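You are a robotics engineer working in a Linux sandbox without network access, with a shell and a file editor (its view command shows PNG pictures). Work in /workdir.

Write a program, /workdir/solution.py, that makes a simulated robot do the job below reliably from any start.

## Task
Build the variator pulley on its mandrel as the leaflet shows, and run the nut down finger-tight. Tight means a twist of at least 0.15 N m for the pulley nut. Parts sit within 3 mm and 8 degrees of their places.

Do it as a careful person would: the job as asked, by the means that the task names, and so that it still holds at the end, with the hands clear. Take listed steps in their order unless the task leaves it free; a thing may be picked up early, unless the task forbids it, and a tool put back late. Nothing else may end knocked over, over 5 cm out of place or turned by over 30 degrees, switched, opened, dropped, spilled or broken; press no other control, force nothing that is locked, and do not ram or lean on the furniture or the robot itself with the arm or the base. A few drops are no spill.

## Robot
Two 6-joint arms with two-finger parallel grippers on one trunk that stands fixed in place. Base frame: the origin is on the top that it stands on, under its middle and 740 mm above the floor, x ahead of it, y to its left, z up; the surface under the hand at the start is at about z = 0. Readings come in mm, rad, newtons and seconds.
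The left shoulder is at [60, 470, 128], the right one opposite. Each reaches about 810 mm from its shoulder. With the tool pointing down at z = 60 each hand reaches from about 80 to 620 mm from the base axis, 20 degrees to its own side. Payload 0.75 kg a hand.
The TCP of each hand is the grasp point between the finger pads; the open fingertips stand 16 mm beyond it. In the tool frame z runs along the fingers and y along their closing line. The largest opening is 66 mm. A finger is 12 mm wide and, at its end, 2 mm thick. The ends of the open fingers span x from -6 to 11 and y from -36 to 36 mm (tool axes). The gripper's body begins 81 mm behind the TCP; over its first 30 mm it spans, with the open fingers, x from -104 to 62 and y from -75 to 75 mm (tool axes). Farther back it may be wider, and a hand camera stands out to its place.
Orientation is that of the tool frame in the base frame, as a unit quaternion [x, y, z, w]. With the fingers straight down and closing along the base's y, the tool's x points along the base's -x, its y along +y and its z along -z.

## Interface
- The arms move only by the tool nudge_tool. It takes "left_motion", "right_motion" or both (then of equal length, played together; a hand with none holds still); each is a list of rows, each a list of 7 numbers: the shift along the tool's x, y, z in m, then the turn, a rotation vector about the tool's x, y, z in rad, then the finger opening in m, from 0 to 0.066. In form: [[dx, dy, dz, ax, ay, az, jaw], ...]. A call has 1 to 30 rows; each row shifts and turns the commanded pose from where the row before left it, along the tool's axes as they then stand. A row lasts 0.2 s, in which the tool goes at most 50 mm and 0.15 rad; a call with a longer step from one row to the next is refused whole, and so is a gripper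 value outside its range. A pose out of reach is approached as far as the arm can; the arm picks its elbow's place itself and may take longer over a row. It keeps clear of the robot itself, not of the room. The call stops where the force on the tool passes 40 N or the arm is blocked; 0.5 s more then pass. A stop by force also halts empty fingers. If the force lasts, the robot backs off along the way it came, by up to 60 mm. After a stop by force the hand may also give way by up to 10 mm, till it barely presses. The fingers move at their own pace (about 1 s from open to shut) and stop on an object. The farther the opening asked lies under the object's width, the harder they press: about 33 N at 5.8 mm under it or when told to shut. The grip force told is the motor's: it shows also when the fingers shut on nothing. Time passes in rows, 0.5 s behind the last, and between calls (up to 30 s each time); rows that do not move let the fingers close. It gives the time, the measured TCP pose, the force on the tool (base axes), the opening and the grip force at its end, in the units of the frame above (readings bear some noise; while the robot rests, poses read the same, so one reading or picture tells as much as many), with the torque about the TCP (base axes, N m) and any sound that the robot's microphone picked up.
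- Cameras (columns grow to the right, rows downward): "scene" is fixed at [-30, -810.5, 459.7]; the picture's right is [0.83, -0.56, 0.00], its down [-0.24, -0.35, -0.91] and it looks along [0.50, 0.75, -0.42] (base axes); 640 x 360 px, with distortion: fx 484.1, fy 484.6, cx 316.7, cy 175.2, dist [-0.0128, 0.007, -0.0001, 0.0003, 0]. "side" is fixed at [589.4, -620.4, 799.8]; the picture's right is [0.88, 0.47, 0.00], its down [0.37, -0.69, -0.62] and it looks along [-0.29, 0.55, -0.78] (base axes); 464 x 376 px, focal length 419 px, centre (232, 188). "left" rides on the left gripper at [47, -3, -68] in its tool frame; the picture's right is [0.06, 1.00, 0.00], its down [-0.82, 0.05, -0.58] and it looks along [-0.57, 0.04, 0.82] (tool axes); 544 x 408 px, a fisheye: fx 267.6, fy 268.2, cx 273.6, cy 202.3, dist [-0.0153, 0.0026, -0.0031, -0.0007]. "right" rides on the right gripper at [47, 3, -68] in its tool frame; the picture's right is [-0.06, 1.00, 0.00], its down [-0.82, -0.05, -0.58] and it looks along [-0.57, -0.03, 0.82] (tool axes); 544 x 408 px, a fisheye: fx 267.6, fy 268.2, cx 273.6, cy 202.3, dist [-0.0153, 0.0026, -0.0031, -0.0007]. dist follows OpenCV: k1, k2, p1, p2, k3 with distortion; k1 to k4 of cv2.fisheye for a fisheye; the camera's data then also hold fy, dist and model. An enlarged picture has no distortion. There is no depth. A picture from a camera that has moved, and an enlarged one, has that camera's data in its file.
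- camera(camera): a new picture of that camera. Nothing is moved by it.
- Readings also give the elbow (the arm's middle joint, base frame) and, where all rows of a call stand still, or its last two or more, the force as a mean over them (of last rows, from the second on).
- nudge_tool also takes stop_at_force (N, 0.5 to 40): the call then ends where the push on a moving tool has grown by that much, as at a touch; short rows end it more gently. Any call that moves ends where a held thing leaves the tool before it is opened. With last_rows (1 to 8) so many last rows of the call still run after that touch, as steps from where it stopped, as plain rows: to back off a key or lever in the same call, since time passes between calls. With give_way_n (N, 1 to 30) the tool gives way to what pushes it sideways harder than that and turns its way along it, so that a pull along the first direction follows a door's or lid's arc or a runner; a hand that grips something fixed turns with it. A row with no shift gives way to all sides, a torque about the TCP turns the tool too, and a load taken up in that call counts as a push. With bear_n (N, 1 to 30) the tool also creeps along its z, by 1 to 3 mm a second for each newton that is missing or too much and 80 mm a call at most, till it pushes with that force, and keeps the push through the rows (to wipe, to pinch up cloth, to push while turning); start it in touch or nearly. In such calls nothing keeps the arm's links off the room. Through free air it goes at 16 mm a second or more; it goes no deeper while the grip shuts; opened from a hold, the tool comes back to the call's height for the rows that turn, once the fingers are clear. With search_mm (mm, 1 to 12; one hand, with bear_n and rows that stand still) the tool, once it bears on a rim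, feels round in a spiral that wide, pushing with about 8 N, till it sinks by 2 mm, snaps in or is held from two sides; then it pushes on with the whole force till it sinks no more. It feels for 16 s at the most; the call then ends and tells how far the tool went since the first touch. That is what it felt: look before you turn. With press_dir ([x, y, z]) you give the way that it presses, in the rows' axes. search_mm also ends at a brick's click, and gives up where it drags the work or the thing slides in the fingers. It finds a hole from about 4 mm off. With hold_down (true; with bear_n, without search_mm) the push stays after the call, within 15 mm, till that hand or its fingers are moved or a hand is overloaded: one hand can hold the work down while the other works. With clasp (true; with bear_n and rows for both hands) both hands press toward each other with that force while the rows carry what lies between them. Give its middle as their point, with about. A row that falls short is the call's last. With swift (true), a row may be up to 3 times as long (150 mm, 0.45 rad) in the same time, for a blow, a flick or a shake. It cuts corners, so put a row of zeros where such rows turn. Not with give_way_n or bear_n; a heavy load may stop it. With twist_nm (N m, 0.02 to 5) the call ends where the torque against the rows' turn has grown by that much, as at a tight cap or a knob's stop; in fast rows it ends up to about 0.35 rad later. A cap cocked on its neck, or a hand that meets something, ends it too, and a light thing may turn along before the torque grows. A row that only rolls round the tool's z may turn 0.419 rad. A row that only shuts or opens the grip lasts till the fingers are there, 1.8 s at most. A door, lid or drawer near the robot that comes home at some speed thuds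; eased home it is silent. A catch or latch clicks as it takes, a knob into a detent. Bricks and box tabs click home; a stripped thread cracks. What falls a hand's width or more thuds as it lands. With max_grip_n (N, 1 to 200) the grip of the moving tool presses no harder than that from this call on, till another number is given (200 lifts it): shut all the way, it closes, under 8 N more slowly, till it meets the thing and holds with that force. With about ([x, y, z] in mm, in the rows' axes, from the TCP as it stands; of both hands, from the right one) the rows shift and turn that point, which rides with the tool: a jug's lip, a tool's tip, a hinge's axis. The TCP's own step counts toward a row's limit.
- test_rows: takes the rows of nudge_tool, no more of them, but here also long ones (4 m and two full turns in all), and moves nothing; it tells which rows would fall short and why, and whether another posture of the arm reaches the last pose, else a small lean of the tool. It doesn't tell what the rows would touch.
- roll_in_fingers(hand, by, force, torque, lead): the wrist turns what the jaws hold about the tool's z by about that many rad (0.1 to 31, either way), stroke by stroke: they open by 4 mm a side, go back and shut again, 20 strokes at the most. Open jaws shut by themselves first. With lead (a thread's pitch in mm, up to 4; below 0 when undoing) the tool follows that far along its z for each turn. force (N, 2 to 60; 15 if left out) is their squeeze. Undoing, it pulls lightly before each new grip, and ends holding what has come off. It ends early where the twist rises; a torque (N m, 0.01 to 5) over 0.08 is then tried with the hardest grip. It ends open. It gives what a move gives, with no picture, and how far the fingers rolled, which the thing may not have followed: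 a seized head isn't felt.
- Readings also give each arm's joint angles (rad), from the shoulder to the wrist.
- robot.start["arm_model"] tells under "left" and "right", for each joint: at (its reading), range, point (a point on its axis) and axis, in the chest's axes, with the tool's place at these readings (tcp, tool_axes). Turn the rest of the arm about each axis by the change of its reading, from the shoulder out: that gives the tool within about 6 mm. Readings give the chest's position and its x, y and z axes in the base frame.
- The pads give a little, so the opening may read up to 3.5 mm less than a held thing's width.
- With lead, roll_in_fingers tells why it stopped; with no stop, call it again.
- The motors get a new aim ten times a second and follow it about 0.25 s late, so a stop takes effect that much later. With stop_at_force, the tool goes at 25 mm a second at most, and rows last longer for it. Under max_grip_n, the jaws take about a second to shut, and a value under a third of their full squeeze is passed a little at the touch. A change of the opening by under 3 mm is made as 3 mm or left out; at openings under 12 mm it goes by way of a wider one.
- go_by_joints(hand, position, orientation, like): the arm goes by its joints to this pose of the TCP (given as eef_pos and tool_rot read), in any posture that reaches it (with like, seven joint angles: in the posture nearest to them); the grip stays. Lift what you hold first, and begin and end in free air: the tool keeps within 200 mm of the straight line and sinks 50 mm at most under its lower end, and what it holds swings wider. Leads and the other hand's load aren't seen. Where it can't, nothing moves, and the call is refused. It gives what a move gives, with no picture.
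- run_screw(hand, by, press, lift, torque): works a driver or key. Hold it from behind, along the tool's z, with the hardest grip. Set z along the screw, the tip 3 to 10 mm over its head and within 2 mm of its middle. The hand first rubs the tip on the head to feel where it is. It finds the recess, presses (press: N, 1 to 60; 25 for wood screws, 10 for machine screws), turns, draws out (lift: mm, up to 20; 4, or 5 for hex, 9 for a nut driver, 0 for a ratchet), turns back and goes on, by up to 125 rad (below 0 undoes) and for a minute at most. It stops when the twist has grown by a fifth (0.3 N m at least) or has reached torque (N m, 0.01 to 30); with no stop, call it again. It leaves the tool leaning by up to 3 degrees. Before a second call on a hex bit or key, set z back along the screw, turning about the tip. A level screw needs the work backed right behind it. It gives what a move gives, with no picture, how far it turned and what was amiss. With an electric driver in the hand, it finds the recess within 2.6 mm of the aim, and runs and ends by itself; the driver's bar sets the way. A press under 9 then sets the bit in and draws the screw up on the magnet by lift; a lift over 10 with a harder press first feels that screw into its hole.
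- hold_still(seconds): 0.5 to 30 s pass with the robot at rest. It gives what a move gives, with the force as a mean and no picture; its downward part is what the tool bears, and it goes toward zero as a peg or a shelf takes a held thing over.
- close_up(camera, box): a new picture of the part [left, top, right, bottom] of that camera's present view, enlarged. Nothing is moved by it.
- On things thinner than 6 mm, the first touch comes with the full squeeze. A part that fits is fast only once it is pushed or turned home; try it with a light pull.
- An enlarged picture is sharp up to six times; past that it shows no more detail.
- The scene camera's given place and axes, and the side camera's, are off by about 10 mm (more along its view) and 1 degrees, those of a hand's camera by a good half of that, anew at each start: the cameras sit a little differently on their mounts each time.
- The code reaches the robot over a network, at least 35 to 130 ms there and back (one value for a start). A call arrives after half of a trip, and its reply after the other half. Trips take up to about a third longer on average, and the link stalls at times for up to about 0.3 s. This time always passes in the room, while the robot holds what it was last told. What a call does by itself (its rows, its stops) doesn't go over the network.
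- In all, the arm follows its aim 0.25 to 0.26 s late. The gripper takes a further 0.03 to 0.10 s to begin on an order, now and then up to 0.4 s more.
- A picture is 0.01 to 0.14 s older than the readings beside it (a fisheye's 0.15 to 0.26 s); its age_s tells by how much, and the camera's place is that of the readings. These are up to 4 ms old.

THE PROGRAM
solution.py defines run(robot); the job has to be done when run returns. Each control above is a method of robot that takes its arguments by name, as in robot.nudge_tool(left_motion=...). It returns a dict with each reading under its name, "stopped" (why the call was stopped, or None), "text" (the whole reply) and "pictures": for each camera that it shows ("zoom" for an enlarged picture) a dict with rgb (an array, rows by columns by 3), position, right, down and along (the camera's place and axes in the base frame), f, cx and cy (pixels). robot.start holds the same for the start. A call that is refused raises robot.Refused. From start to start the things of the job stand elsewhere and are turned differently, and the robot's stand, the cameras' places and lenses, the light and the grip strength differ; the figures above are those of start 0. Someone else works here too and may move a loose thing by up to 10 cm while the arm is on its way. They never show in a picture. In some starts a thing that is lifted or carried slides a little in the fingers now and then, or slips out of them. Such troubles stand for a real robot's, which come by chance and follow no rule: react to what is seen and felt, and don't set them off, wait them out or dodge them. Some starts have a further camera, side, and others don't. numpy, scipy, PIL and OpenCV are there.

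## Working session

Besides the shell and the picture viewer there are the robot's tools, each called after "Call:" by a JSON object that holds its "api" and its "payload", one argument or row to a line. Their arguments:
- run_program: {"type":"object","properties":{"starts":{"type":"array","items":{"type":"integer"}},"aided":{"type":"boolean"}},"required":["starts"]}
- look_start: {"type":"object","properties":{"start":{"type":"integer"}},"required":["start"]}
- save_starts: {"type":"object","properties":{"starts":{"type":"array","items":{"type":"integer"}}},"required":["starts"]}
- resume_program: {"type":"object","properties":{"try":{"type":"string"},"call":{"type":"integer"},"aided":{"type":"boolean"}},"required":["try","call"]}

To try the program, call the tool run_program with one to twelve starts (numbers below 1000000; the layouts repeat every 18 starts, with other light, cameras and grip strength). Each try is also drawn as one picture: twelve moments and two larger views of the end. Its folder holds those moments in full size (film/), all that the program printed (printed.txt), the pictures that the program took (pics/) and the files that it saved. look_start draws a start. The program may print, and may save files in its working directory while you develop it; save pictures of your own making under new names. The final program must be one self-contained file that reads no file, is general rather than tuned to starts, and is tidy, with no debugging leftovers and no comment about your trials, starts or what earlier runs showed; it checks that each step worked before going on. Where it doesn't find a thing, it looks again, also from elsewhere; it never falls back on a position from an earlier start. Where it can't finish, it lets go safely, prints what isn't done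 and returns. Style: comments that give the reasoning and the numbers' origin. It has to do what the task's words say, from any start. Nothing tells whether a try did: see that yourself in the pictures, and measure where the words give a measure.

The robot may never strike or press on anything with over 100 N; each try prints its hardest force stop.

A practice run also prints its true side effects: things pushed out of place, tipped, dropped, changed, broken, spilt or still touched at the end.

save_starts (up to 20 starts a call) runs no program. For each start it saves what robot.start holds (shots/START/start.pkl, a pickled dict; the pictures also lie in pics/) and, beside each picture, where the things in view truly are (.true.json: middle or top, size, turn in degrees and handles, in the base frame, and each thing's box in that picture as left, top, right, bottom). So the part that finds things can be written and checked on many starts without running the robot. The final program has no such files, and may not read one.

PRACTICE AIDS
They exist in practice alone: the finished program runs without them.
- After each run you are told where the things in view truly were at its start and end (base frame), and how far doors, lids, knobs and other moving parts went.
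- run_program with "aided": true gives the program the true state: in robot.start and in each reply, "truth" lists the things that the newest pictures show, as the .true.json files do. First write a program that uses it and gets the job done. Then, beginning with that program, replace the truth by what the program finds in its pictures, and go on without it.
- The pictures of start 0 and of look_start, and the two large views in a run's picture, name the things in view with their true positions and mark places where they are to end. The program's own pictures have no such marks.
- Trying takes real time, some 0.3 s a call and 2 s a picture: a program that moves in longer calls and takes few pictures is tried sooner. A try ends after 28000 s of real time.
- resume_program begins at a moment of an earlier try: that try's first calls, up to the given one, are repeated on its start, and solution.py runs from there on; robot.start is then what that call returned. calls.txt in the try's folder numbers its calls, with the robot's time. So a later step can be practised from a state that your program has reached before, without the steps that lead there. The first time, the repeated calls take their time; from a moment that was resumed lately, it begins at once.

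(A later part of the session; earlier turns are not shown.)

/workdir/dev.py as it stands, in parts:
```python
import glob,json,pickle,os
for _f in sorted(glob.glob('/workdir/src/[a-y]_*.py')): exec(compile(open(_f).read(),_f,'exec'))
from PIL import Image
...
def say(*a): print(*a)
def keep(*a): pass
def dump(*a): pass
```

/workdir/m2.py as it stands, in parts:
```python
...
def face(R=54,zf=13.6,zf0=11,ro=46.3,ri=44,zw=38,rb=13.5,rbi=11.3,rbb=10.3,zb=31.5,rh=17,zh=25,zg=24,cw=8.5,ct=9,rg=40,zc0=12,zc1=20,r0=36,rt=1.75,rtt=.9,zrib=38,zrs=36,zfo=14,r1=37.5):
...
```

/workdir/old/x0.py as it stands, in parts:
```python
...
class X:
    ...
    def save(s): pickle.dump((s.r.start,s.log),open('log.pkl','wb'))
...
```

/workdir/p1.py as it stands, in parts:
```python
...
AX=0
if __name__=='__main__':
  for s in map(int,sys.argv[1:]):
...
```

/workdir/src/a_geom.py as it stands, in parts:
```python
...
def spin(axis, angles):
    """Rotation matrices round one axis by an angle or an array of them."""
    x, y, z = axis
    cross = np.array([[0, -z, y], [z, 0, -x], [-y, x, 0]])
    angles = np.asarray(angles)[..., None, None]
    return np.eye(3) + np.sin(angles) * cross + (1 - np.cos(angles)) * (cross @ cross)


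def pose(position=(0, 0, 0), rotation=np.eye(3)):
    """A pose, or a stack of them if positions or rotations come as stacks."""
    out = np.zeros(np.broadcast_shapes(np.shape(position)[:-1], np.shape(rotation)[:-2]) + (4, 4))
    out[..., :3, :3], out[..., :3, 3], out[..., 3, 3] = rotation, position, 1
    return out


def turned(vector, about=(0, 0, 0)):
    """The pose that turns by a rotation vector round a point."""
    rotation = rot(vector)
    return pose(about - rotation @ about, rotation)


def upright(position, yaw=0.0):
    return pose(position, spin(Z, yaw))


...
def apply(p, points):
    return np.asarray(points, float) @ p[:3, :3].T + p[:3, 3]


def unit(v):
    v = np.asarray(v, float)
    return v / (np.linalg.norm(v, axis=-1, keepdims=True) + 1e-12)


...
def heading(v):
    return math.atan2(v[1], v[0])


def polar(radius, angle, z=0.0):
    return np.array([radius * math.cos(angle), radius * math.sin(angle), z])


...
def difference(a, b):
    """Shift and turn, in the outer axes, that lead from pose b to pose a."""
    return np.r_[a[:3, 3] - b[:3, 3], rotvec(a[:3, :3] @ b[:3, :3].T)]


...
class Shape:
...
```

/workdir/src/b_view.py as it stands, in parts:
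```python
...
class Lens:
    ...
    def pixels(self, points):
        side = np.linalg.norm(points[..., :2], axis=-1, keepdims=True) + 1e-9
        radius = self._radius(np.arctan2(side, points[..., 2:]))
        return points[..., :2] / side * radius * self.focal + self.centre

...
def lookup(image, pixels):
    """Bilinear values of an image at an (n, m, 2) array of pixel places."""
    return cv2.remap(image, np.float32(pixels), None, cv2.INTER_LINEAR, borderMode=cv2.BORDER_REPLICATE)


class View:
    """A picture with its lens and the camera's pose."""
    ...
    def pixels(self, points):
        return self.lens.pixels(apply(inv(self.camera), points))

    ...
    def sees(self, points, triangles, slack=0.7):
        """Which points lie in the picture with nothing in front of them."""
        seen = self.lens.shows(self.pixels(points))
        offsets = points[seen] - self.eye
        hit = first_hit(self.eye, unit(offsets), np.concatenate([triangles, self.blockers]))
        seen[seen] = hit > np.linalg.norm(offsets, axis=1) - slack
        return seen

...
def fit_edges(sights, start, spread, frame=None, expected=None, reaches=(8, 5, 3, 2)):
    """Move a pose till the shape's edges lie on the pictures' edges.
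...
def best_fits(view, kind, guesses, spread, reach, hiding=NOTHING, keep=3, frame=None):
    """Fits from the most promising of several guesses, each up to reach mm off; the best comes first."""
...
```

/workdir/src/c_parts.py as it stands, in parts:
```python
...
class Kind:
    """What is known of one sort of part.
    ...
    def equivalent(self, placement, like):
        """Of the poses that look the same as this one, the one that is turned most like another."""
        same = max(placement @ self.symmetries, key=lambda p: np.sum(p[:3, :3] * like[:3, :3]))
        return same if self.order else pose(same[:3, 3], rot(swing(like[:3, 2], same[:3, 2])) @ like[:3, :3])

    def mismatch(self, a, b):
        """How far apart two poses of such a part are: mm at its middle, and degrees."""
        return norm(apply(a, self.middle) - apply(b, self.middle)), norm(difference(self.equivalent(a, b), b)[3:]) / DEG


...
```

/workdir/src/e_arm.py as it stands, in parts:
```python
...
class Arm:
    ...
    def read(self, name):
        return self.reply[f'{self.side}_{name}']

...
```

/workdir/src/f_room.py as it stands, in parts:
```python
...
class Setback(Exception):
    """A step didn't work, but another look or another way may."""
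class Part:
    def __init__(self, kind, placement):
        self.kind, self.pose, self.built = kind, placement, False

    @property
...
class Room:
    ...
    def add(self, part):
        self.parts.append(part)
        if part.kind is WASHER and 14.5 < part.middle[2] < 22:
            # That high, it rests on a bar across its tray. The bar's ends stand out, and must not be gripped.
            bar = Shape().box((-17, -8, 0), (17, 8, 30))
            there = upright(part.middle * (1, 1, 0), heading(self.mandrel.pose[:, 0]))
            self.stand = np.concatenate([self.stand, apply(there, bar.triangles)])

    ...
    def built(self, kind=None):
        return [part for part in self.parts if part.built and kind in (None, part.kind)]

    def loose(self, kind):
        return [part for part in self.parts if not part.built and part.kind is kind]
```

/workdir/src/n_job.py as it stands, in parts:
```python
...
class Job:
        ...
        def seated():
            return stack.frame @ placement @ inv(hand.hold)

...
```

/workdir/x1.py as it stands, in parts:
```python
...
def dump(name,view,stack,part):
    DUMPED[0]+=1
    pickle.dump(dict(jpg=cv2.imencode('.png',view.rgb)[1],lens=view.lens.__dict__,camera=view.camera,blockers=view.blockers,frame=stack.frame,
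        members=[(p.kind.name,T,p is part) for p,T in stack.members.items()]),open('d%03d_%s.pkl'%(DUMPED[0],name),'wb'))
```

View /workdir/v/t.png

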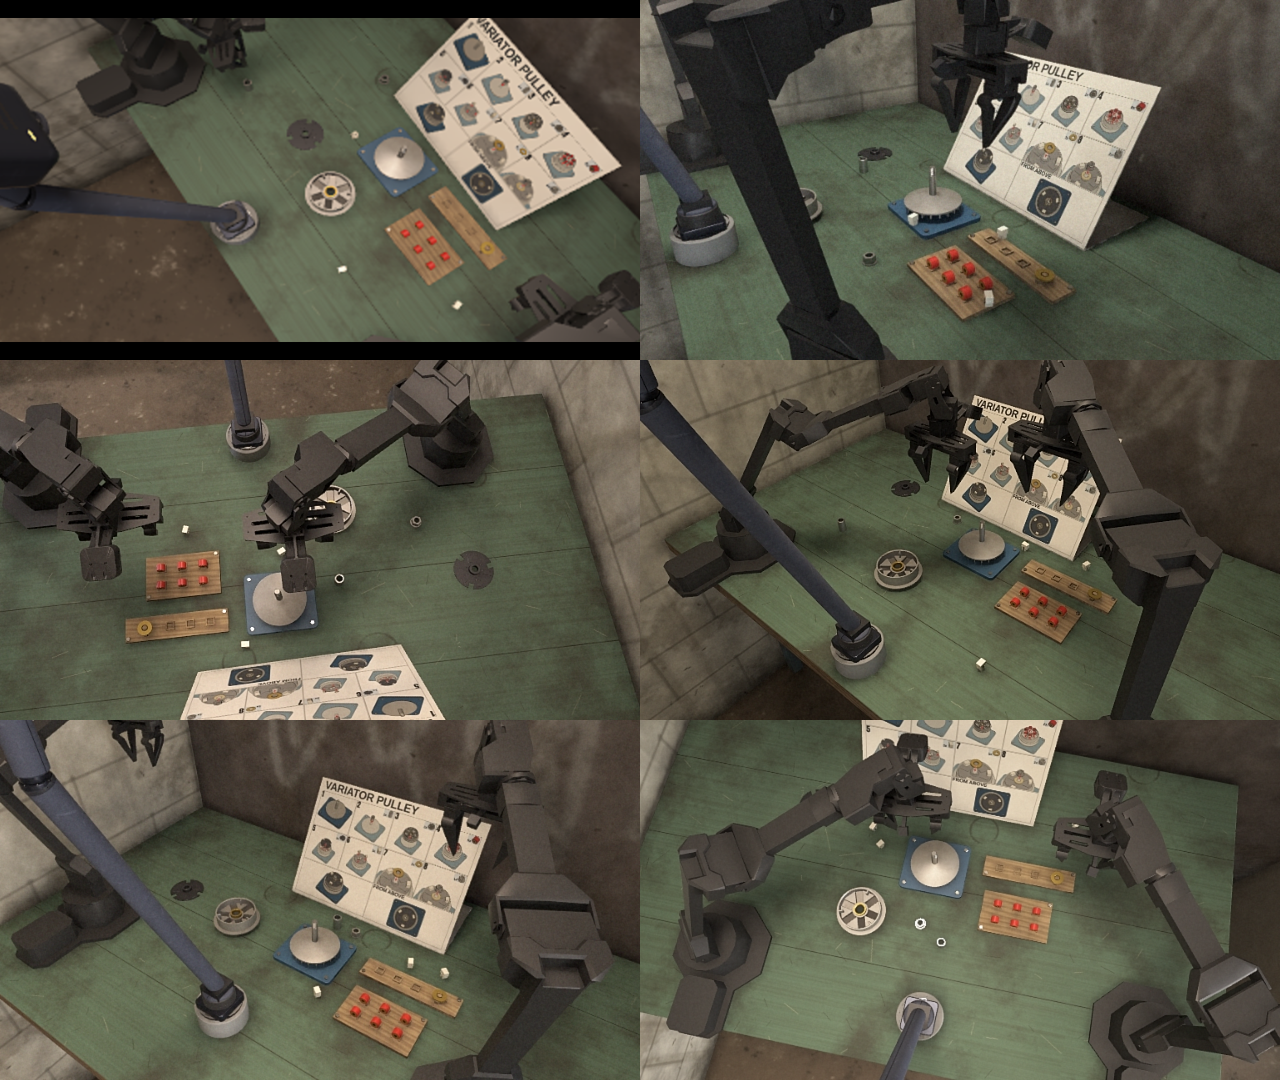

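```bash
cd /workdir && grep -v "\[k\|sight\|examine" runs/018_start3/out.txt | cut -c1-200 | grep -B26 -A24 "stuck" | grep -v creep; echo ======; grep -v "creep\|sink\|\[k\|sight\|examine" runs/018_start6/out.txt | cut -c1-200 | grep -B3 -A9 "no clear" 
```

```text
   sink 3.1 [-0.01 -0.8   3.67] [1.3, -1.1, 4.3]
   sink 0.0 [ 0.51 -0.94  0.74] [1.4, -0.3, 5.0]
  grip 23.1 32.4 [ 0.91 -0.87  0.23]
  lift 10.4 [1.5, 0.0, -7.6]
  hold 0.74 186 [-0.41  0.13 -0.2  -0.04  0.18  0.15] 23.1
deliver left True [389.99 -12.92  78.  ] lean 19
  stack 0.77 184 [ 0.54 -0.01 -0.15] [-0.14  0.19 -0.02]
  hold 0.74 184 [-0.03  0.01  0.13 -0.05 -0.01 -0.03] 23.1
   sink 21.2 [ 0.39  0.55 26.05] [0.3, -1.3, 3.7]
   wiggle [-0.55 -0.18 26.46] [-7.5, 12.3, -4.9]
   sink 21.5 [ 0.2  -0.84 26.4 ] [-0.4, 0.0, 1.3]
   wiggle [-1.24  1.8  23.73] [-4.2, 8.0, -2.3]
   sink 19.3 [-1.11  0.26 23.82] [-6.5, 12.4, -2.4]
   wiggle [-0.98 -0.93 24.09] [-8.1, 12.0, -3.1]
   sink 19.6 [-0.74 -1.23 21.33] [1.8, -3.4, 2.9]
   sink 15.1 [-0.84 -0.74 17.52] [1.4, -3.1, 2.8]
   sink 10.5 [-1.11 -0.35 12.37] [1.7, -3.5, 2.8]
   sink 6.0 [-0.84 -0.86 10.13] [0.5, -1.9, 2.3]
SETBACK it stuck 10 mm above its seat
deliver left False [270. -30.   0.] lean 19
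  hold 0.76 197 [ 0.03  0.03  0.    0.11 -0.05  0.02] 23.1
   sink -0.0 [0.91 0.12 0.33] [0.4, -1.0, 2.4]
   sink -4.5 [ 2.24 -0.54 -0.09] [1.1, -0.1, 8.2]
choose ramp plate 1.3 right 3 [270.  -30.    5.3] 731.1 674.3
  hover 0.76 271 [ 2.51  0.22 -0.68 -0.04 -0.46  0.54]
   sink 0.0 [0.02 0.34 0.81] [1.6, 2.3, 4.0]
  grip 22.3 33.1 [-0.2  -0.17 -0.9 ]
  lift 9.2 [1.3, 1.4, -7.0]
  hold 0.74 204 [-0.57 -0.1  -0.09 -0.2   0.01  0.14] 22.3
deliver right True [390.52 -12.93  77.85] lean 12
  stack 0.75 182 [-0.65  0.21  0.39] [-0.11 -0.24  0.01]
  hold 0.75 208 [ 0.05 -0.01  0.01 -0.16  0.14 -0.03] 22.3
--
  SEATED slide guide 0.85 120 [-0.77 -0.33  2.12 -0.15  0.63  0.01]
choose slide guide 3.7 right 88 [468.15 -90.83  11.28] 883.4 854.5
  hover 0.84 157 [ 0.65  0.05  0.51  0.58 -0.28  0.33]
   sink 3.3 [ 0.06 -0.21  3.76] [2.1, 2.3, 3.7]
   sink 0.0 [-1.06  0.46 -0.45] [1.9, 1.1, 3.6]
  grip 10.1 32.8 [-0.09  1.33 -0.9 ]
  lift 8.0 [0.6, 0.5, -6.3]
  hold 0.74 81 [-1.37 -0.1   1.1  -0.05 -0.52  0.16] 10.1
deliver right True [357.54   7.15  70.14] lean 20
  stack 0.68 103 [ 0.53 -1.6  -0.75] [ 0.02 -0.12 -0.46]
  hold 0.73 76 [ 0.16 -0.11 -0.21  0.21 -0.04  0.74] 10.1
   sink 11.0 [ 0.18  0.18 12.85] [0.4, -0.4, 4.2]
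   sink 6.3 [ 0.16  1.6  11.64] [3.3, 4.8, 8.4]
   wiggle [-0.47  0.97 11.77] [-7.6, -10.0, 2.6]
   sink 6.8 [ 0.15  2.12 11.75] [2.0, 4.7, 8.7]
   wiggle [-0.74  0.17 11.93] [-5.3, -7.9, 1.8]
   sink 7.0 [-1.13  0.5  11.35] [-5.1, -8.0, 3.5]
   wiggle [-0.98  0.29 11.68] [-5.7, -8.2, 2.1]
   sink 6.8 [-0.79  0.55 11.5 ] [-5.0, -7.9, 2.9]
SETBACK it stuck 12 mm above its seat
deliver right False [270.  50.   0.] lean 20
  hold 0.75 82 [-0.09 -0.02  0.18  0.02 -0.08 -0.89] 10.1
   sink 0.2 [0.77 0.58 0.22] [1.9, 1.1, 3.0]
   sink -4.5 [ 0.9   1.37 -0.49] [0.4, 1.5, 6.9]
choose slide guide 1.2 left 53 [270.  50.  10.] 889.0 944.0
  hover 0.81 120 [-1.16  1.32  0.81 -0.11 -0.35  0.41]
   sink 2.6 [ 0.48 -0.24  3.71] [-1.0, 0.1, 3.2]
   sink 0.0 [0.52 0.27 1.32] [-0.8, -1.3, 4.3]
  grip 15.1 33.5 [0.54 0.23 0.98]
  lift 11.0 [1.6, -1.8, -7.1]
  hold 0.73 81 [ 0.54 -0.    0.27  0.09  2.69  0.26] 15.1
deliver left True [358.23   5.8   69.39] lean 13
  stack 0.68 58 [-0.03  0.64  0.64] [ 0.25  0.46 -5.2 ]
  hold 0.72 80 [ 0.04  0.   -0.05 -0.07  0.07  0.03] 15.1
======
  stack 0.59 61 [0.44 0.17 0.31] [ 0.33  0.76 -0.24]
  SEATED washer 0.79 102 [ 0.67  0.41  0.84  0.4  -0.11  0.  ]
choose nut 0.7 left 3 [135.35  42.71   7.1 ] 770.7 799.8
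SETBACK there is no clear way
choose nut 3.4 left 3 [135.35  42.71   7.1 ] 808.1 806.8
SETBACK there is no clear way
choose nut 4.2 left 17 [135.35  42.71   7.1 ] 809.6 806.8
SETBACK there is no clear way
choose nut 4.5 left 17 [135.35  42.71   7.1 ] 812.4 806.8
SETBACK there is no clear way
choose nut 5.0 right 7 [135.35  42.71   7.1 ] 815.1 806.8
  hover 0.74 137 [ 1.49 -1.09  0.37 -0.59 -1.3   0.  ]
  grip 17.8 33.0 [-0.62  0.36  0.64]
  lift 8.9 [0.6, 1.4, -6.4]
  hold 0.75 116 [-0.37 -0.02  0.28 -0.07 -0.28 -0.23] 17.8
deliver right False [230. -10.   0.] lean 14
  hold 0.67 91 [ 0.1   0.02 -0.17  0.06  0.22  0.06] 17.8
choose nut 0.3 left 0 [230. -10.   7.] 818.1 858.6
  hover 0.7 121 [-1.63  2.9  -0.35  0.92  0.09  0.25]
```

```bash
cd /workdir && cat runs/018_start*/out.txt | grep "SEATED" | sort -s -k2,3 | cut -c10-100 | awk '{printf "%s | ", $0; if (NR%2==0) printf "\n"}' | sed 's/  */ /g'; for s in 1 2 3 4 5 6; do echo $s wiggles $(grep -c wiggle runs/018_start$s/out.txt) grip $(grep "  grip" runs/018_start$s/out.txt | head -1); done
```

```text
nut 0.74 146 [ 0.02 -0.07 1.08 -0.68 0.38 -0.68] | nut 0.75 139 [-0.18 -0.29 0.57 -0.34 -1.22 0.14] | 
nut 0.75 139 [ 0.27 -0.15 0.79 -0.03 -1.27 0.28] | nut 0.75 139 [ -0.29 0.26 0.98 -0.46 0.43 -10.92] | 
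nut 0.8 161 [-0.18 -0.61 1.15 -0.56 0.75 -0.33] | nut 0.81 164 [ 0.38 0.1 0.74 -1.14 -0.11 0.42] | 
ramp plate 0.78 250 [ 0.11 -0.01 -0.18 0.14 0.4 -1.29] | ramp plate 0.74 225 [ 0.27 -0.03 -0.12 0.39 -0.41 -0.1 ] | 
ramp plate 0.74 222 [-0.64 0.07 -0.35 0.4 0.68 0.56] | ramp plate 0.8 262 [-0.38 0.37 -0.17 0.35 -0.16 0.02] | 
ramp plate 0.78 235 [ 0.39 0.1 -0.14 -0.06 -0.37 -0.3 ] | ramp plate 0.8 254 [-0.13 -0. -0.31 0.31 -0.38 0.14] | 
roller 0.65 53 [ 0.63 1.12 -1.08 0. 0.52 0.1 ] | roller 0.69 43 [ 1.64 -0.67 2.81 3.39 -1.96 -7.06] | 
roller 0.69 68 [ 2.91 -1.09 5.57 0.19 -0.11 0.62] | roller 0.71 62 [-3.91 -3.04 9.34 5.14 2.97 4.63] | 
roller 0.72 81 [ 0.89 0.47 4.78 0. -5.22 0.27] | roller 0.73 93 [ 1.86 -2.45 4.77 -3.78 2.18 0.6 ] | 
roller 0.74 62 [ 1.15 -2.97 3.38 0. -0.52 1.35] | roller 0.74 98 [ 0.35 -0.33 2.03 -0.34 0.2 0.05] | 
roller 0.75 75 [-0.28 0.45 -0.22 0. -0.05 0.73] | roller 0.75 87 [1.86 1.61 2.97 0.61 0.35 0.14] | 
roller 0.76 57 [ 1.89 -1.92 3.76 0.18 -0.1 -1.26] | roller 0.76 105 [-0.01 -0.38 1.87 0.3 0.18 0.01] | 
roller 0.76 97 [-1.46 -3.43 5.91 -0. 0.67 0.21] | roller 0.76 79 [-0.42 -0.24 0.23 0.51 -0.29 -0.46] | 
roller 0.76 104 [-0.07 -0.12 0.61 0.51 -0.29 -0.23] | roller 0.77 99 [-2.78 -1.18 4.24 -3.34 -1.93 0.29] | 
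roller 0.77 79 [-0.49 0.84 -0.69 -0. -0.3 0.05] | roller 0.77 79 [-0.04 0.4 0.02 -0. 0.46 0.4 ] | 
roller 0.78 83 [ 0.73 -0.1 -0.33 0.17 -0.1 0.24] | roller 0.78 110 [-0.17 0.52 6.64 -0. -1.98 0.42] | 
roller 0.78 62 [-4.03 -1.01 4.64 0.95 0.55 -0.42] | roller 0.79 84 [ 0.43 -0.31 1.57 -0. -0.19 0.26] | 
roller 0.79 83 [-2.36 -2.94 3.77 -2.18 -1.26 -0.13] | roller 0.79 83 [ 0.62 0.29 -0.05 0.43 0.25 0.13] | 
roller 0.79 82 [-0.74 0.1 -0.1 -0.14 -0.08 0.25] | roller 0.79 90 [ 0.06 -3.55 4.44 0. -2.98 -1.92] | 
roller 0.79 73 [-0.09 0.26 0.57 0.72 0.41 0.43] | roller 0.79 109 [ 0.47 0.9 -0.69 0. 0.9 0.19] | 
roller 0.8 84 [ 0.18 0.38 1.09 0.63 -0.36 -0.29] | roller 0.81 59 [-1.26 -4.55 5.18 0. -0.36 -1.35] | 
roller 0.81 63 [ 2.46 -0.94 2.06 -1.6 0.92 0.28] | roller 0.81 74 [-3.48 -2.25 6.89 0.1 0.06 0.47] | 
roller 0.81 104 [-0.37 0.61 -0.1 -0.89 0.52 0.23] | roller 0.82 92 [ 0.72 0.33 0.43 -0.46 -0.27 -0.13] | 
roller 0.82 122 [ 0.48 0. 0.63 -0.38 0.22 1.15] | roller 0.83 55 [ 3.99 2.73 5.23 -0.17 -0.1 -0.43] | 
slide guide 0.84 102 [ 0.31 -0.08 0.47 -0.29 -2.19 -1.38] | slide guide 0.85 90 [-0.2 -0.44 0.96 1.4 0.94 -0.41] | 
slide guide 0.85 101 [-0.45 -0.11 0.83 0.37 -0.43 0.12] | slide guide 0.83 88 [ 0.21 0.01 1.11 -0.14 1.07 -0.52] | 
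slide guide 0.82 118 [ 0.09 -0.4 0.96 0.42 0.65 0.8 ] | slide guide 0.82 99 [-0.15 0.08 1.29 0.97 0.08 -0.09] | 
slide guide 0.83 89 [ 0.27 -1.75 2.3 -2.56 -0.7 -0.54] | slide guide 0.85 120 [-0.77 -0.33 2.12 -0.15 0.63 0.01] | 
slide guide 0.82 94 [-0.14 -1.24 1.69 -2.37 1.37 -0.26] | slide guide 0.84 108 [-0.4 0.04 1.09 -0. 0.55 -0.23] | 
slide guide 0.87 126 [ 0.94 0.75 1.55 0.07 -0.41 -1.98] | slide guide 0.83 124 [ 0.92 -0.68 1.78 -0.97 -2.05 2.36] | 
slide guide 0.81 85 [-0.91 0.12 2.28 0.01 0.01 -1.03] | slide guide 0.85 93 [-0.72 -0.38 2.27 0.23 0.24 -2.02] | 
slide guide 0.84 122 [ 2.06 -0.79 2.45 -1.93 -1.56 0.22] | slide guide 0.86 94 [-1.23 0.25 1.62 0.87 0.95 2.01] | 
slide guide 0.86 125 [-0.73 -0.73 2.55 0.73 0.55 0.28] | slide guide 0.83 113 [ 0.07 -0.55 1.1 0.47 0.35 0.16] | 
sliding face 0.78 369 [-0.76 0.17 -0.28 0.01 -0.05 -0.09] | sliding face 0.78 369 [ 0.04 0.09 0.13 -0.1 0.45 -0. ] | 
sliding face 0.78 357 [-0.56 0.12 -0.27 -0.08 0.4 -0.05] | sliding face 0.81 388 [ 0.13 0.1 -0.19 0.05 0.17 0.01] | 
sliding face 0.79 348 [ 0.29 0.23 0.04 -0.16 0.32 -0.02] | sliding face 0.79 336 [-0.02 -0.36 -0.14 -0.16 0.2 -0.01] | 
steel bush 0.76 111 [ 0.67 0.55 -1.07 -0.1 0.63 0. ] | steel bush 0.76 94 [ 3.32 1.25 -1.41 0.87 -4.01 -0. ] | 
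steel bush 0.79 122 [ 0.53 0.27 -1.12 -0.56 0.19 0. ] | steel bush 0.76 124 [ 0.17 -0.08 0.19 0.07 0.07 -0. ] | 
steel bush 0.71 93 [ 0.9 1.59 0.14 2.66 -1.18 0. ] | steel bush 0.81 140 [ 0. -0.15 0.32 -0.07 0.08 -0. ] | 
washer 0.77 94 [-0.2 0.66 0.45 0.51 0.26 0. ] | washer 0.79 101 [-0.57 -0.41 0.69 -0.33 0.11 -0. ] | 
washer 0.79 102 [ 0.67 0.41 0.84 0.4 -0.11 0. ] | washer 0.8 102 [-0.32 0.3 0.33 -0.03 0.37 -0. ] | 
washer 0.83 112 [-0.13 -0.6 0.41 -0.34 0.19 -0. ] | washer 0.84 104 [ 0.06 0.55 0.27 1.08 -0.5 0. ] | 
1 wiggles 1 grip grip 18.9 21.5 [ 0.62 -0.09 0.6 ]
2 wiggles 0 grip grip 18.7 29.1 [-1.2 -0.95 -1.62]
3 wiggles 8 grip grip 18.9 32.9 [ 0.49 0.31 -0.59]
4 wiggles 7 grip grip 18.9 29.3 [-0.7 -0.45 -0.95]
5 wiggles 0 grip grip 18.7 33.4 [ 0.16 -0.54 -3.3 ]
6 wiggles 2 grip grip 18.5 33.2 [0.43 0.37 0.23]
```

```bash
cd /workdir && for s in 4 6; do grep -v "\[k\|sight\|examine\|creep" runs/018_start$s/out.txt | cut -c1-120 | grep -B3 -A2 "wiggle\|^deliver" | grep "wiggle\|sink\|deliver" | grep -B2 -A1 wiggle; done; python3 - <<'E'
import glob
from PIL import Image
fs=sorted(glob.glob('/workdir/runs/018_start2/k*seated.jpg'))[2:8]
print(fs, Image.open(fs[0]).size)
M=Image.new('RGB',(1800,1200))
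for i,f in enumerate(fs): M.paste(Image.open(f).resize((600,600)),(i%3*600,i//3*600))
M.save('/workdir/v/t.png')
E
grep "SEATED roller" runs/018_start2/out.txt
```

```text
   sink 40.4 [ 0.15  1.27 43.4 ] [0.0, 0.8, 3.9]
   sink 35.6 [ 0.23  0.61 39.78] [2.1, 0.3, 6.4]
   wiggle [ 0.26  0.69 36.51] [-1.8, -4.1, 0.6]
   sink 31.6 [ 0.65  0.43 33.03] [-0.3, -0.1, 4.2]
--
   sink 32.7 [ 0.05 -0.9  35.88] [0.0, -0.2, 0.4]
   sink 28.2 [-0.   -1.29 32.2 ] [1.2, -2.2, 1.0]
   wiggle [-0.59  0.46 30.1 ] [-5.5, 14.5, -6.8]
   sink 25.4 [-0.64 -0.25 27.27] [0.1, -2.4, 0.5]
--
   sink 15.9 [-0.62 -0.   19.06] [1.1, -1.7, 1.4]
   sink 11.2 [-0.55 -0.   15.06] [-0.8, -1.3, 0.8]
   wiggle [-0.96  0.09 13.73] [-4.6, 12.1, -4.7]
   sink 9.5 [-0.8   0.11 13.31] [-4.7, 13.5, -4.0]
   wiggle [-0.89  0.06 11.4 ] [-4.7, 13.4, -5.0]
   sink 6.6 [-0.67  0.11  7.87] [1.5, -4.8, 1.0]
--
   sink 20.8 [ 0.84  0.13 23.66] [1.3, -2.7, 2.4]
   sink 16.0 [ 1.29 -0.79 19.91] [0.3, -1.4, 3.1]
   wiggle [-0.35  0.88 18.41] [-2.9, 6.8, -1.5]
   sink 14.1 [ 0.5   0.71 18.  ] [-4.9, 14.5, -3.0]
   wiggle [ 0.56  0.88 16.95] [-5.7, 14.2, -4.2]
   sink 12.0 [ 1.11 -0.82 17.38] [-1.1, 5.7, -1.3]
   wiggle [ 0.56  0.84 16.  ] [-4.5, 14.0, -4.6]
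   sink 11.2 [ 0.89  0.39 14.06] [-0.4, 0.6, 1.6]
   sink 10.0 [ 1.04 -0.98 12.83] [0.5, 0.1, 6.4]
   sink 5.7 [ 2.03 -1.85 11.9 ] [2.2, -3.1, 14.7]
   wiggle [ 1.49 -0.63 12.11] [-5.7, 7.8, 1.9]
   sink 8.3 [ 1.66 -0.92 12.11] [-0.4, 3.0, 7.4]
   wiggle [0.12 0.1  7.9 ] [-6.7, 8.3, -2.1]
   sink 4.3 [ 0.2  -0.07  3.81] [-1.5, 0.6, 2.2]
['/workdir/runs/018_start2/k018_seated.jpg', '/workdir/runs/018_start2/k024_seated.jpg', '/workdir/runs/018_start2/k030_seated.jpg', '/workdir/runs/018_start2/k036_seated.jpg', '/workdir/runs/018_start2/k042_seated.jpg', '/workdir/runs/018_start2/k048_seated.jpg'] (816, 816)
  SEATED roller 0.79 83 [-2.36 -2.94  3.77 -2.18 -1.26 -0.13]
  SEATED roller 0.74 62 [ 1.15 -2.97  3.38  0.   -0.52  1.35]
  SEATED roller 0.78 83 [ 0.73 -0.1  -0.33  0.17 -0.1   0.24]
  SEATED roller 0.79 83 [ 0.62  0.29 -0.05  0.43  0.25  0.13]
  SEATED roller 0.65 53 [ 0.63  1.12 -1.08  0.    0.52  0.1 ]
  SEATED roller 0.76 57 [ 1.89 -1.92  3.76  0.18 -0.1  -1.26]
```

View /workdir/v/t.png

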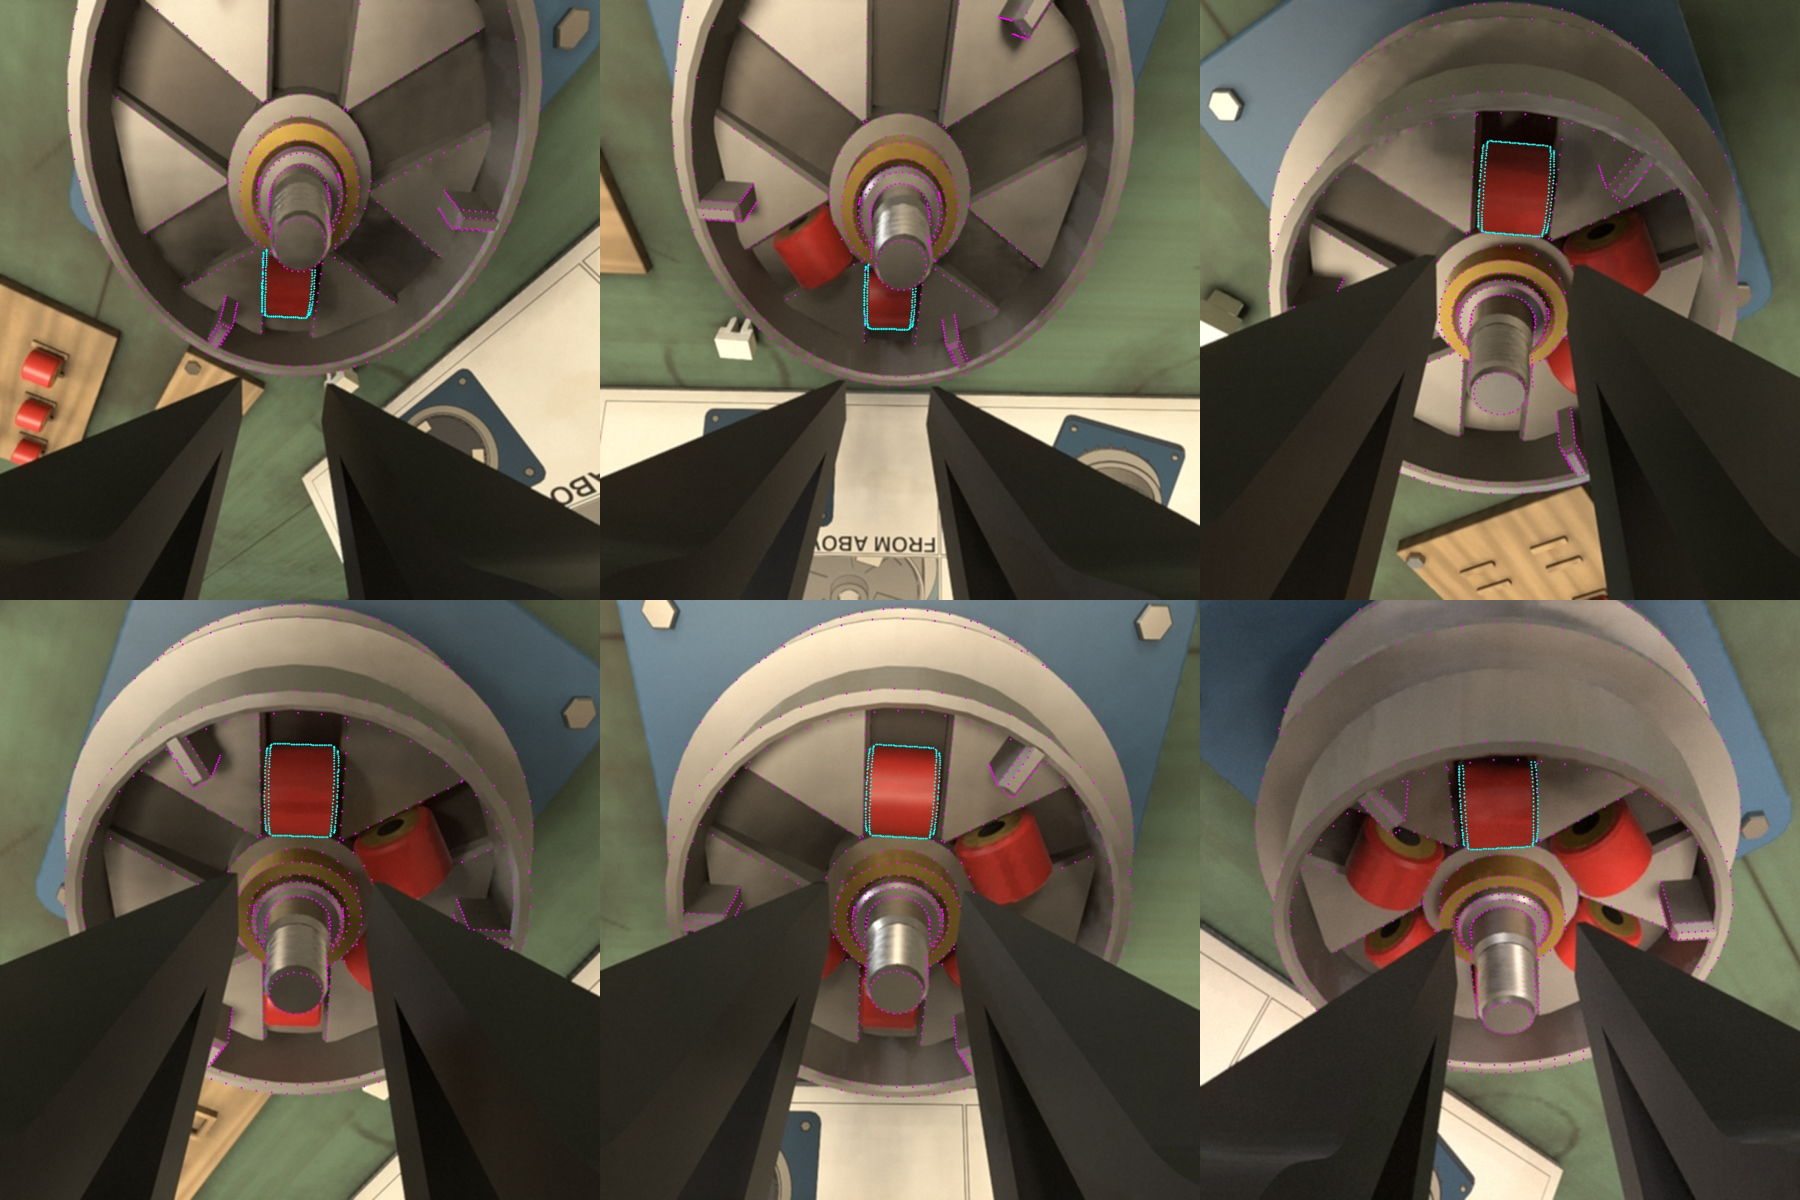

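```bash
cd /workdir && cat > src/k_stack.py <<'E'


# --------------------------------------------------------------------------
# The pulley on its mandrel.
# --------------------------------------------------------------------------

# A place in the stack's frame, and how far above it a part that comes down first meets something.
Seat = collections.namedtuple('Seat', 'kind pose entry')
PLATE_Z = SEAT_Z + BUSH_HEIGHT
WASHER_Z = PLATE_Z + PLATE_HEIGHT
TIGHT_Z = WASHER_Z + WASHER_HEIGHT      # the nut's foot when it is run down
THREAD_Z = 98.2                         # and when it rests on the start of the thread
SEATS = ([Seat(BUSH, pose(Z * SEAT_Z), TIP_Z - SEAT_Z), Seat(FACE, pose(Z * SEAT_Z), BUSH_HEIGHT)]
         # A roller lies across its channel, at the inner end of the slope.
         + [Seat(ROLLER, turned(Z * a * DEG) @ pose((26.8, 0, SEAT_Z + 23.4), spin(X, 90 * DEG)), 9) for a in range(30, 360, 60)]
         + [Seat(PLATE, pose(Z * PLATE_Z), TIP_Z - PLATE_Z)]
         + [Seat(GUIDE, turned(Z * a * DEG) @ pose((37.2, 0, SEAT_Z + 25.5)), 12.5) for a in range(0, 360, 120)]
         + [Seat(WASHER, pose(Z * WASHER_Z), TIP_Z - WASHER_Z), Seat(NUT, pose(Z * THREAD_Z), TIP_Z - THREAD_Z)])
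BARREL = np.array([polar(9, a * DEG, z) for a in range(0, 360, 10) for z in (-5, -2.5, 0, 2.5, 5)])    # a roller's red


class Stack:
    """Its frame stands at the mandrel's foot, with x toward a rib of the sliding face."""

    def __init__(self, room):
        self.room = room
        # As the leaflet draws it, and ahead by the 3 degrees that tightening the nut drags the pulley round.
        self.frame = room.mandrel.pose @ turned(Z * -87 * DEG)

    @property
    def middle(self):
        return apply(self.frame, Z * 70)

    def empty_seats(self, kind=None):
        return [seat for seat in SEATS if kind in (None, seat.kind) and all(part.seat is not seat for part in self.room.parts)]

    def model(self, without=None):
        """Rollers, guides and the nut have play, so they only hide things; their edges would mislead."""
        shape = Shape().add(POST, np.eye(4))
        for part in self.room.built():
            if part is not without:
                shape.add(part.kind.shape, part.in_frame, edges=part.kind not in (ROLLER, GUIDE, NUT))
        return Kind('stack', 1, shape, [Z], 3)

    def put(self, part, seat, in_frame):
        part.seat, part.in_frame, part.pose = seat, in_frame, self.frame @ in_frame

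    def look(self, hand):
        return hand.look(self.middle, 62)

    def locate(self, view, height, hiding=NOTHING, without=None):
        """Set the frame by a picture, so that it is right at that height for the hand that took it."""
        turns = (0, -5, 5, -10, 10, -20, 20) if set(self.room.built(FACE)) - {without} else (0,)
        point, model = apply(self.frame, Z * height), self.model(without)
        fit = best_fits(view, model, [self.frame @ turned(Z * a * DEG) for a in turns],
                        [10, 10, 5, 0.4, 0.4, 6], 12, hiding, keep=2, frame=pose(point))[0]
        say('  stack', round(fit.match, 2), round(fit.support), apply(fit.pose, Z * height) - point, difference(fit.pose, self.frame)[3:] / DEG)  # DBG
        keep('stack', view, [(model.shape, fit.pose)])  # DBG
        if fit.match < 0.5:
            raise Setback('the mandrel does not look as it should')
        self.frame = upright(apply(fit.pose, Z * height) - Z * height, heading(fit.pose[:, 0]))
        self.room.mandrel.pose[:3, 3] = self.frame[:3, 3]
        for part in self.room.built():
            part.pose = self.frame @ part.in_frame

    def inspect(self, view, part, spread, steps=(np.eye(4),)):
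        """Fit a part against the rest, from where it should be or from such steps off it. The pose is told in the frame."""
        dump('inspect', view, self, part)  # DBG
        self.locate(view, part.middle[2])
        hiding = apply(self.frame, self.model(without=part).shape.triangles)
        scale = view.scale(part.middle)
        fit = max((fit_edges([Sight(view, part.kind.shape, hiding)], part.pose @ step, spread, pose(part.middle),
                             reaches=(2.5 * scale, 1.7 * scale, scale, 3, 2)) for step in steps), key=lambda fit: fit.match)
        keep('seated', view, [(part.kind.shape, fit.pose), (self.model(without=part).shape, self.frame)])  # DBG
        if part.kind is ROLLER:     # an empty channel has much the same edges
            barrel = apply(part.pose, BARREL)
            facing = np.sum(unit(view.eye - barrel) * (unit(BARREL * (1, 1, 0)) @ part.pose[:3, :3].T), axis=1) > 0.4
            seen = barrel[facing & view.sees(barrel, hiding)]
            red, green, _ = lookup(view.tone, view.pixels(seen)[None])[0].T if len(seen) > 10 else np.ones((3, 1))
            say('   red', len(seen), np.percentile(red / green, [10, 50]))  # DBG
            fit = fit._replace(match=fit.match * (np.mean(red > 1.2 * green) > 0.85))
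        return fit._replace(pose=inv(self.frame) @ part.kind.equivalent(fit.pose, part.pose))

    def confirms(self, view, part):
        """Whether a picture shows a part in its seat.

        One picture tells little about depth. The post or a rib holds a part sideways, so
        what is off is taken to be its height; only a roller could be off sideways instead.
        """
        fit = self.inspect(view, part, [1.5, 1.5, 0.2, 3, 3, 4] if part.kind is ROLLER else [0.4, 0.4, 3, 3, 3, 4])
        shift, turn = part.kind.mismatch(fit.pose, part.in_frame)
        say('  SEATED', part.kind.name, round(fit.match, 2), round(fit.support), round(shift, 1), round(turn, 1), difference(fit.pose, part.in_frame) / [1, 1, 1, DEG, DEG, DEG])  # DBG
        return fit.match > 0.6 and shift < 2.6 and turn < 7
E
python3 - <<'E'
def sub(f,a,b,n=1):
    f='/workdir/src/'+f; s=open(f).read(); assert s.count(a)>=1,(f,a); open(f,'w').write(s.replace(a,b,n))
sub('f_room.py',"        self.kind, self.pose, self.built = kind, placement, False\n","        self.kind, self.pose = kind, placement\n        self.seat = self.in_frame = None        # once it is built in: where, and its pose in the stack's frame\n")
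sub('f_room.py',"if part.built and kind in","if part.seat and kind in")
sub('f_room.py',"if not part.built and part.kind is kind","if not part.seat and part.kind is kind")
E
cat > v1.py <<'E'
import sys,dev
from dev import *
KN={k.name:k for k in KINDS}
def load(f):
    d=pickle.load(open(f,'rb')); rgb=cv2.imdecode(d['jpg'],1)
    v=View(dict(rgb=rgb,f=1,cx=1,cy=1),d['camera']); v.lens.__dict__.update(d['lens']); v.blockers=d['blockers']
    room=Room([]); room.mandrel=Part(MANDREL,d['frame'].copy()); st=Stack(room); st.frame=d['frame']; me=None
    for i,(n,T,it) in enumerate(d['members']):
        p=Part(KN[n],T); room.parts.append(p); st.put(p,SEATS[i],T)
        if it: me=p
    return v,st,me
if __name__=='__main__':
  for run in sys.argv[1:]:
    for f in sorted(glob.glob(f'runs/{run}/d*_inspect.pkl'))[:14]:
        out=[]; dev.say=lambda *a: out.append(' '.join(map(str,a[1:5+(a[0]=='  SEATED')]))) if a[0]!='  stack' else None
        v,st,me=load(f)
        if me.kind is NUT: st.put(me,me.seat,upright(Z*THREAD_Z,heading(me.in_frame[:,0])))
        ok=st.confirms(v,me); s='%-5s '%ok+' '.join(out); out.clear()
        e=st.empty_seats()
        if e:
            p=Part(e[0].kind,e[0].pose); st.room.parts.append(p); st.put(p,e[0],e[0].pose)
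            try: ok=st.confirms(v,p)
            except Setback as x: ok='SB'
            s='%-62s | NEG %-5s '%(s,ok)+' '.join(out)
        print(s,flush=True)
E
(OMP_NUM_THREADS=1 python3 v1.py 018_start1 018_start2 018_start3 > /tmp/a.txt 2>&1 &  OMP_NUM_THREADS=1 python3 v1.py 018_start4 018_start5 018_start6 > /tmp/b.txt 2>&1; wait); cat /tmp/a.txt /tmp/b.txt | sed 's/slide //g; s/sliding //g; s/  */ /g'
```

```text
True steel bush 0.76 122 0.8 0.3 | NEG SB 
True face 0.78 369 0.1 0.2 | NEG False 60 [1.05 1.06] roller 0.0 1 3.0 3.1
True 65 [1.49 1.89] roller 0.69 53 1.1 1.2 | NEG False 60 [1.06 1.07] roller 0.0 54 1.7 5.6
False 37 [1.37 1.72] roller 0.76 62 1.0 8.2 | NEG False 62 [1.06 1.07] roller 0.0 24 2.2 10.2
True 35 [1.55 1.93] roller 0.78 52 1.3 1.7 | NEG False 60 [1.06 1.07] roller 0.0 -11 3.0 7.0
True 32 [1.58 1.77] roller 0.74 46 1.3 2.9 | NEG False 60 [1.06 1.07] roller 0.0 30 2.0 15.0
True 65 [1.44 1.83] roller 0.79 85 0.9 0.6 | NEG False 51 [1.06 1.07] roller 0.0 -16 3.8 6.0
True 65 [1.79 1.94] roller 0.82 89 0.9 0.2 | NEG False ramp plate 0.46 31 4.2 2.8
True ramp plate 0.78 252 0.3 1.2 | NEG False guide 0.49 27 6.6 15.6
True guide 0.84 102 0.6 2.6 | NEG False guide 0.0 0 0.0 0.0
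True guide 0.85 90 1.0 2.0 | NEG False guide 0.58 29 7.5 13.2
True guide 0.85 102 1.0 0.4 | NEG False washer 0.34 -13 2.7 10.4
True washer 0.83 112 0.5 0.3 | NEG False nut 0.28 -52 3.0 11.9
True nut 0.81 164 0.7 1.1
True steel bush 0.78 129 0.1 0.2 | NEG SB 
True face 0.78 367 0.0 0.2 | NEG False 37 [1.06 1.06] roller 0.0 41 2.7 5.8
True 47 [1.73 1.85] roller 0.72 62 1.6 3.7 | NEG False 60 [1.05 1.06] roller 0.0 -4 1.1 11.7
True 42 [1.49 1.69] roller 0.68 54 1.3 2.9 | NEG False 60 [1.05 1.06] roller 0.0 29 1.8 10.4
True 65 [1.64 1.76] roller 0.78 83 0.7 0.4 | NEG False 43 [1.05 1.07] roller 0.0 -46 0.6 5.7
True 65 [1.75 1.86] roller 0.79 84 0.7 0.4 | NEG False 56 [1.06 1.07] roller 0.0 -28 1.1 9.7
True 65 [1.4 1.77] roller 0.66 55 1.1 0.3 | NEG False 58 [1.06 1.07] roller 0.0 -22 3.2 10.8
True 60 [1.64 1.83] roller 0.75 59 0.7 0.5 | NEG False ramp plate 0.38 -9 0.4 4.4
True ramp plate 0.74 226 0.3 0.4 | NEG False guide 0.59 26 3.0 17.4
True guide 0.84 87 1.2 2.2 | NEG False guide 0.0 0 0.0 0.0
True guide 0.82 117 1.5 1.1 | NEG True guide 0.82 10 0.6 3.4
True guide 0.82 99 1.4 0.9 | NEG False washer 0.26 -33 0.7 12.8
True washer 0.8 101 0.3 0.1 | NEG False nut 0.29 -45 1.1 8.5
True nut 0.8 162 1.0 1.0
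True steel bush 0.77 125 1.0 0.4 | NEG SB 
True face 0.78 357 0.1 0.3 | NEG False 42 [1.04 1.04] roller 0.0 64 2.3 10.5
True 60 [1.45 1.79] roller 0.79 82 0.7 0.4 | NEG False 55 [1.03 1.04] roller 0.0 -47 0.3 6.9
True 65 [1.57 1.74] roller 0.73 69 0.8 0.6 | NEG False 11 [1.04 1.05] roller 0.0 18 0.4 1.9
True 19 [1.41 1.8 ] roller 0.68 35 1.0 5.6 | NEG False 60 [1.03 1.04] roller 0.0 8 2.0 12.6
True 60 [1.76 1.84] roller 0.83 125 0.7 0.8 | NEG False 58 [1.03 1.04] roller 0.0 -45 0.6 11.5
True 65 [1.38 1.75] roller 0.75 75 0.5 0.7 | NEG False 55 [1.04 1.04] roller 0.0 -31 2.2 8.1
True 65 [1.8 1.89] roller 0.74 100 0.6 0.7 | NEG SB 
True ramp plate 0.74 221 0.7 0.8 | NEG False guide 0.48 13 6.7 13.2
True guide 0.83 89 2.4 1.7 | NEG False guide 0.76 28 2.0 7.3
True guide 0.85 120 2.1 0.5 | NEG False guide 0.49 19 1.9 6.9
True guide 0.82 95 1.8 2.8 | NEG False washer 0.35 -11 1.0 2.6
True washer 0.79 102 0.8 0.3 | NEG False nut 0.27 -56 4.4 5.4
True nut 0.75 138 0.4 1.3
True steel bush 0.77 125 0.2 0.2 | NEG SB 
True face 0.81 387 0.0 0.2 | NEG False 33 [1.13 1.13] roller 0.0 54 1.8 6.5
True 60 [1.59 1.8 ] roller 0.79 112 1.0 0.2 | NEG False 7 [1. 1.] roller 0.0 14 0.8 10.8
True 65 [1.37 1.75] roller 0.7 60 1.2 0.2 | NEG False 61 [1.04 1.04] roller 0.0 42 1.3 6.2
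True 65 [1.57 1.8 ] roller 0.72 73 1.0 0.3 | NEG False 60 [1.04 1.04] roller 0.0 36 1.0 7.9
True 65 [1.67 1.78] roller 0.79 100 1.3 0.4 | NEG False 60 [1.03 1.04] roller 0.0 44 1.7 4.1
True 65 [1.41 1.8 ] roller 0.76 78 0.9 0.3 | NEG False 51 [1.03 1.04] roller 0.0 -8 1.0 5.1
True 65 [1.6 1.82] roller 0.81 118 0.7 1.3 | NEG False ramp plate 0.5 47 4.2 0.6
True ramp plate 0.79 261 0.2 0.4 | NEG False guide 0.58 35 2.7 14.6
True guide 0.84 108 1.3 0.6 | NEG False guide 0.62 15 1.8 23.4
True guide 0.86 125 1.6 2.0 | NEG False guide 0.56 28 2.6 22.2
True guide 0.82 123 1.8 3.0 | NEG False washer 0.46 13 3.5 15.9
True washer 0.84 107 0.3 1.3 | NEG False nut 0.34 -22 4.4 9.4
True nut 0.75 139 0.5 1.2
True steel bush 0.78 76 0.5 0.1 | NEG SB 
True face 0.79 347 0.0 0.1 | NEG False 49 [1.05 1.06] roller 0.0 30 1.8 0.1
True 55 [1.61 1.78] roller 0.68 45 1.4 5.0 | NEG False 65 [1.04 1.05] roller 0.0 7 3.0 6.6
True 47 [1.52 1.76] roller 0.71 65 0.9 3.4 | NEG False 65 [1.04 1.05] roller 0.0 -17 2.8 5.8
True 65 [1.47 1.79] roller 0.74 87 0.9 2.8 | NEG False 60 [1.05 1.05] roller 0.0 45 0.6 7.6
True 60 [1.74 1.8 ] roller 0.82 91 0.9 0.6 | NEG False 32 [1.03 1.06] roller 0.0 -20 1.2 14.7
True 60 [1.34 1.69] roller 0.77 79 0.5 0.5 | NEG False 55 [1.02 1.03] roller 0.0 -33 1.7 3.0
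True 60 [1.7 1.81] roller 0.77 81 0.6 0.7 | NEG SB 
True ramp plate 0.78 234 0.3 0.3 | NEG False guide 0.3 -4 1.2 19.6
True guide 0.81 84 2.1 1.2 | NEG False guide 0.48 10 1.5 9.9
True guide 0.85 93 2.2 2.0 | NEG False guide 0.47 19 4.8 8.6
True guide 0.83 121 2.1 2.1 | NEG SB 
True washer 0.77 94 0.5 0.1 | NEG False nut 0.31 -38 0.8 5.6
False nut 0.75 141 0.7 11.0
True steel bush 0.81 140 0.3 0.1 | NEG SB 
True face 0.79 337 0.0 0.1 | NEG False 56 [1.06 1.07] roller 0.0 42 3.5 4.3
True 65 [1.75 1.87] roller 0.69 65 1.0 0.9 | NEG False 65 [1.06 1.07] roller 0.0 39 2.0 2.1
True 60 [1.54 1.76] roller 0.73 97 0.8 0.4 | NEG False 19 [1.05 1.06] roller 0.0 -32 1.6 18.0
True 65 [1.47 1.74] roller 0.81 120 0.7 1.3 | NEG False 58 [1.05 1.06] roller 0.0 12 1.3 20.8
True 60 [1.83 1.9 ] roller 0.82 91 0.6 0.1 | NEG False 55 [1.04 1.05] roller 0.0 -38 0.3 7.6
True 65 [1.49 1.79] roller 0.79 114 0.9 1.2 | NEG False 60 [1.06 1.07] roller 0.0 6 2.8 5.5
True 60 [1.77 1.87] roller 0.75 102 0.4 0.4 | NEG False ramp plate 0.38 -8 2.0 5.7
True ramp plate 0.8 253 0.1 0.4 | NEG False guide 0.29 -7 1.3 1.8
True guide 0.85 111 1.5 1.9 | NEG False guide 0.37 -6 1.2 8.9
True guide 0.86 124 2.3 0.5 | NEG False guide 0.57 28 8.6 20.1
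True guide 0.82 113 1.0 0.6 | NEG False washer 0.38 -4 0.6 14.3
True washer 0.79 101 0.8 0.1 | NEG False nut 0.27 -56 1.5 2.7
True nut 0.74 145 0.7 1.2
```

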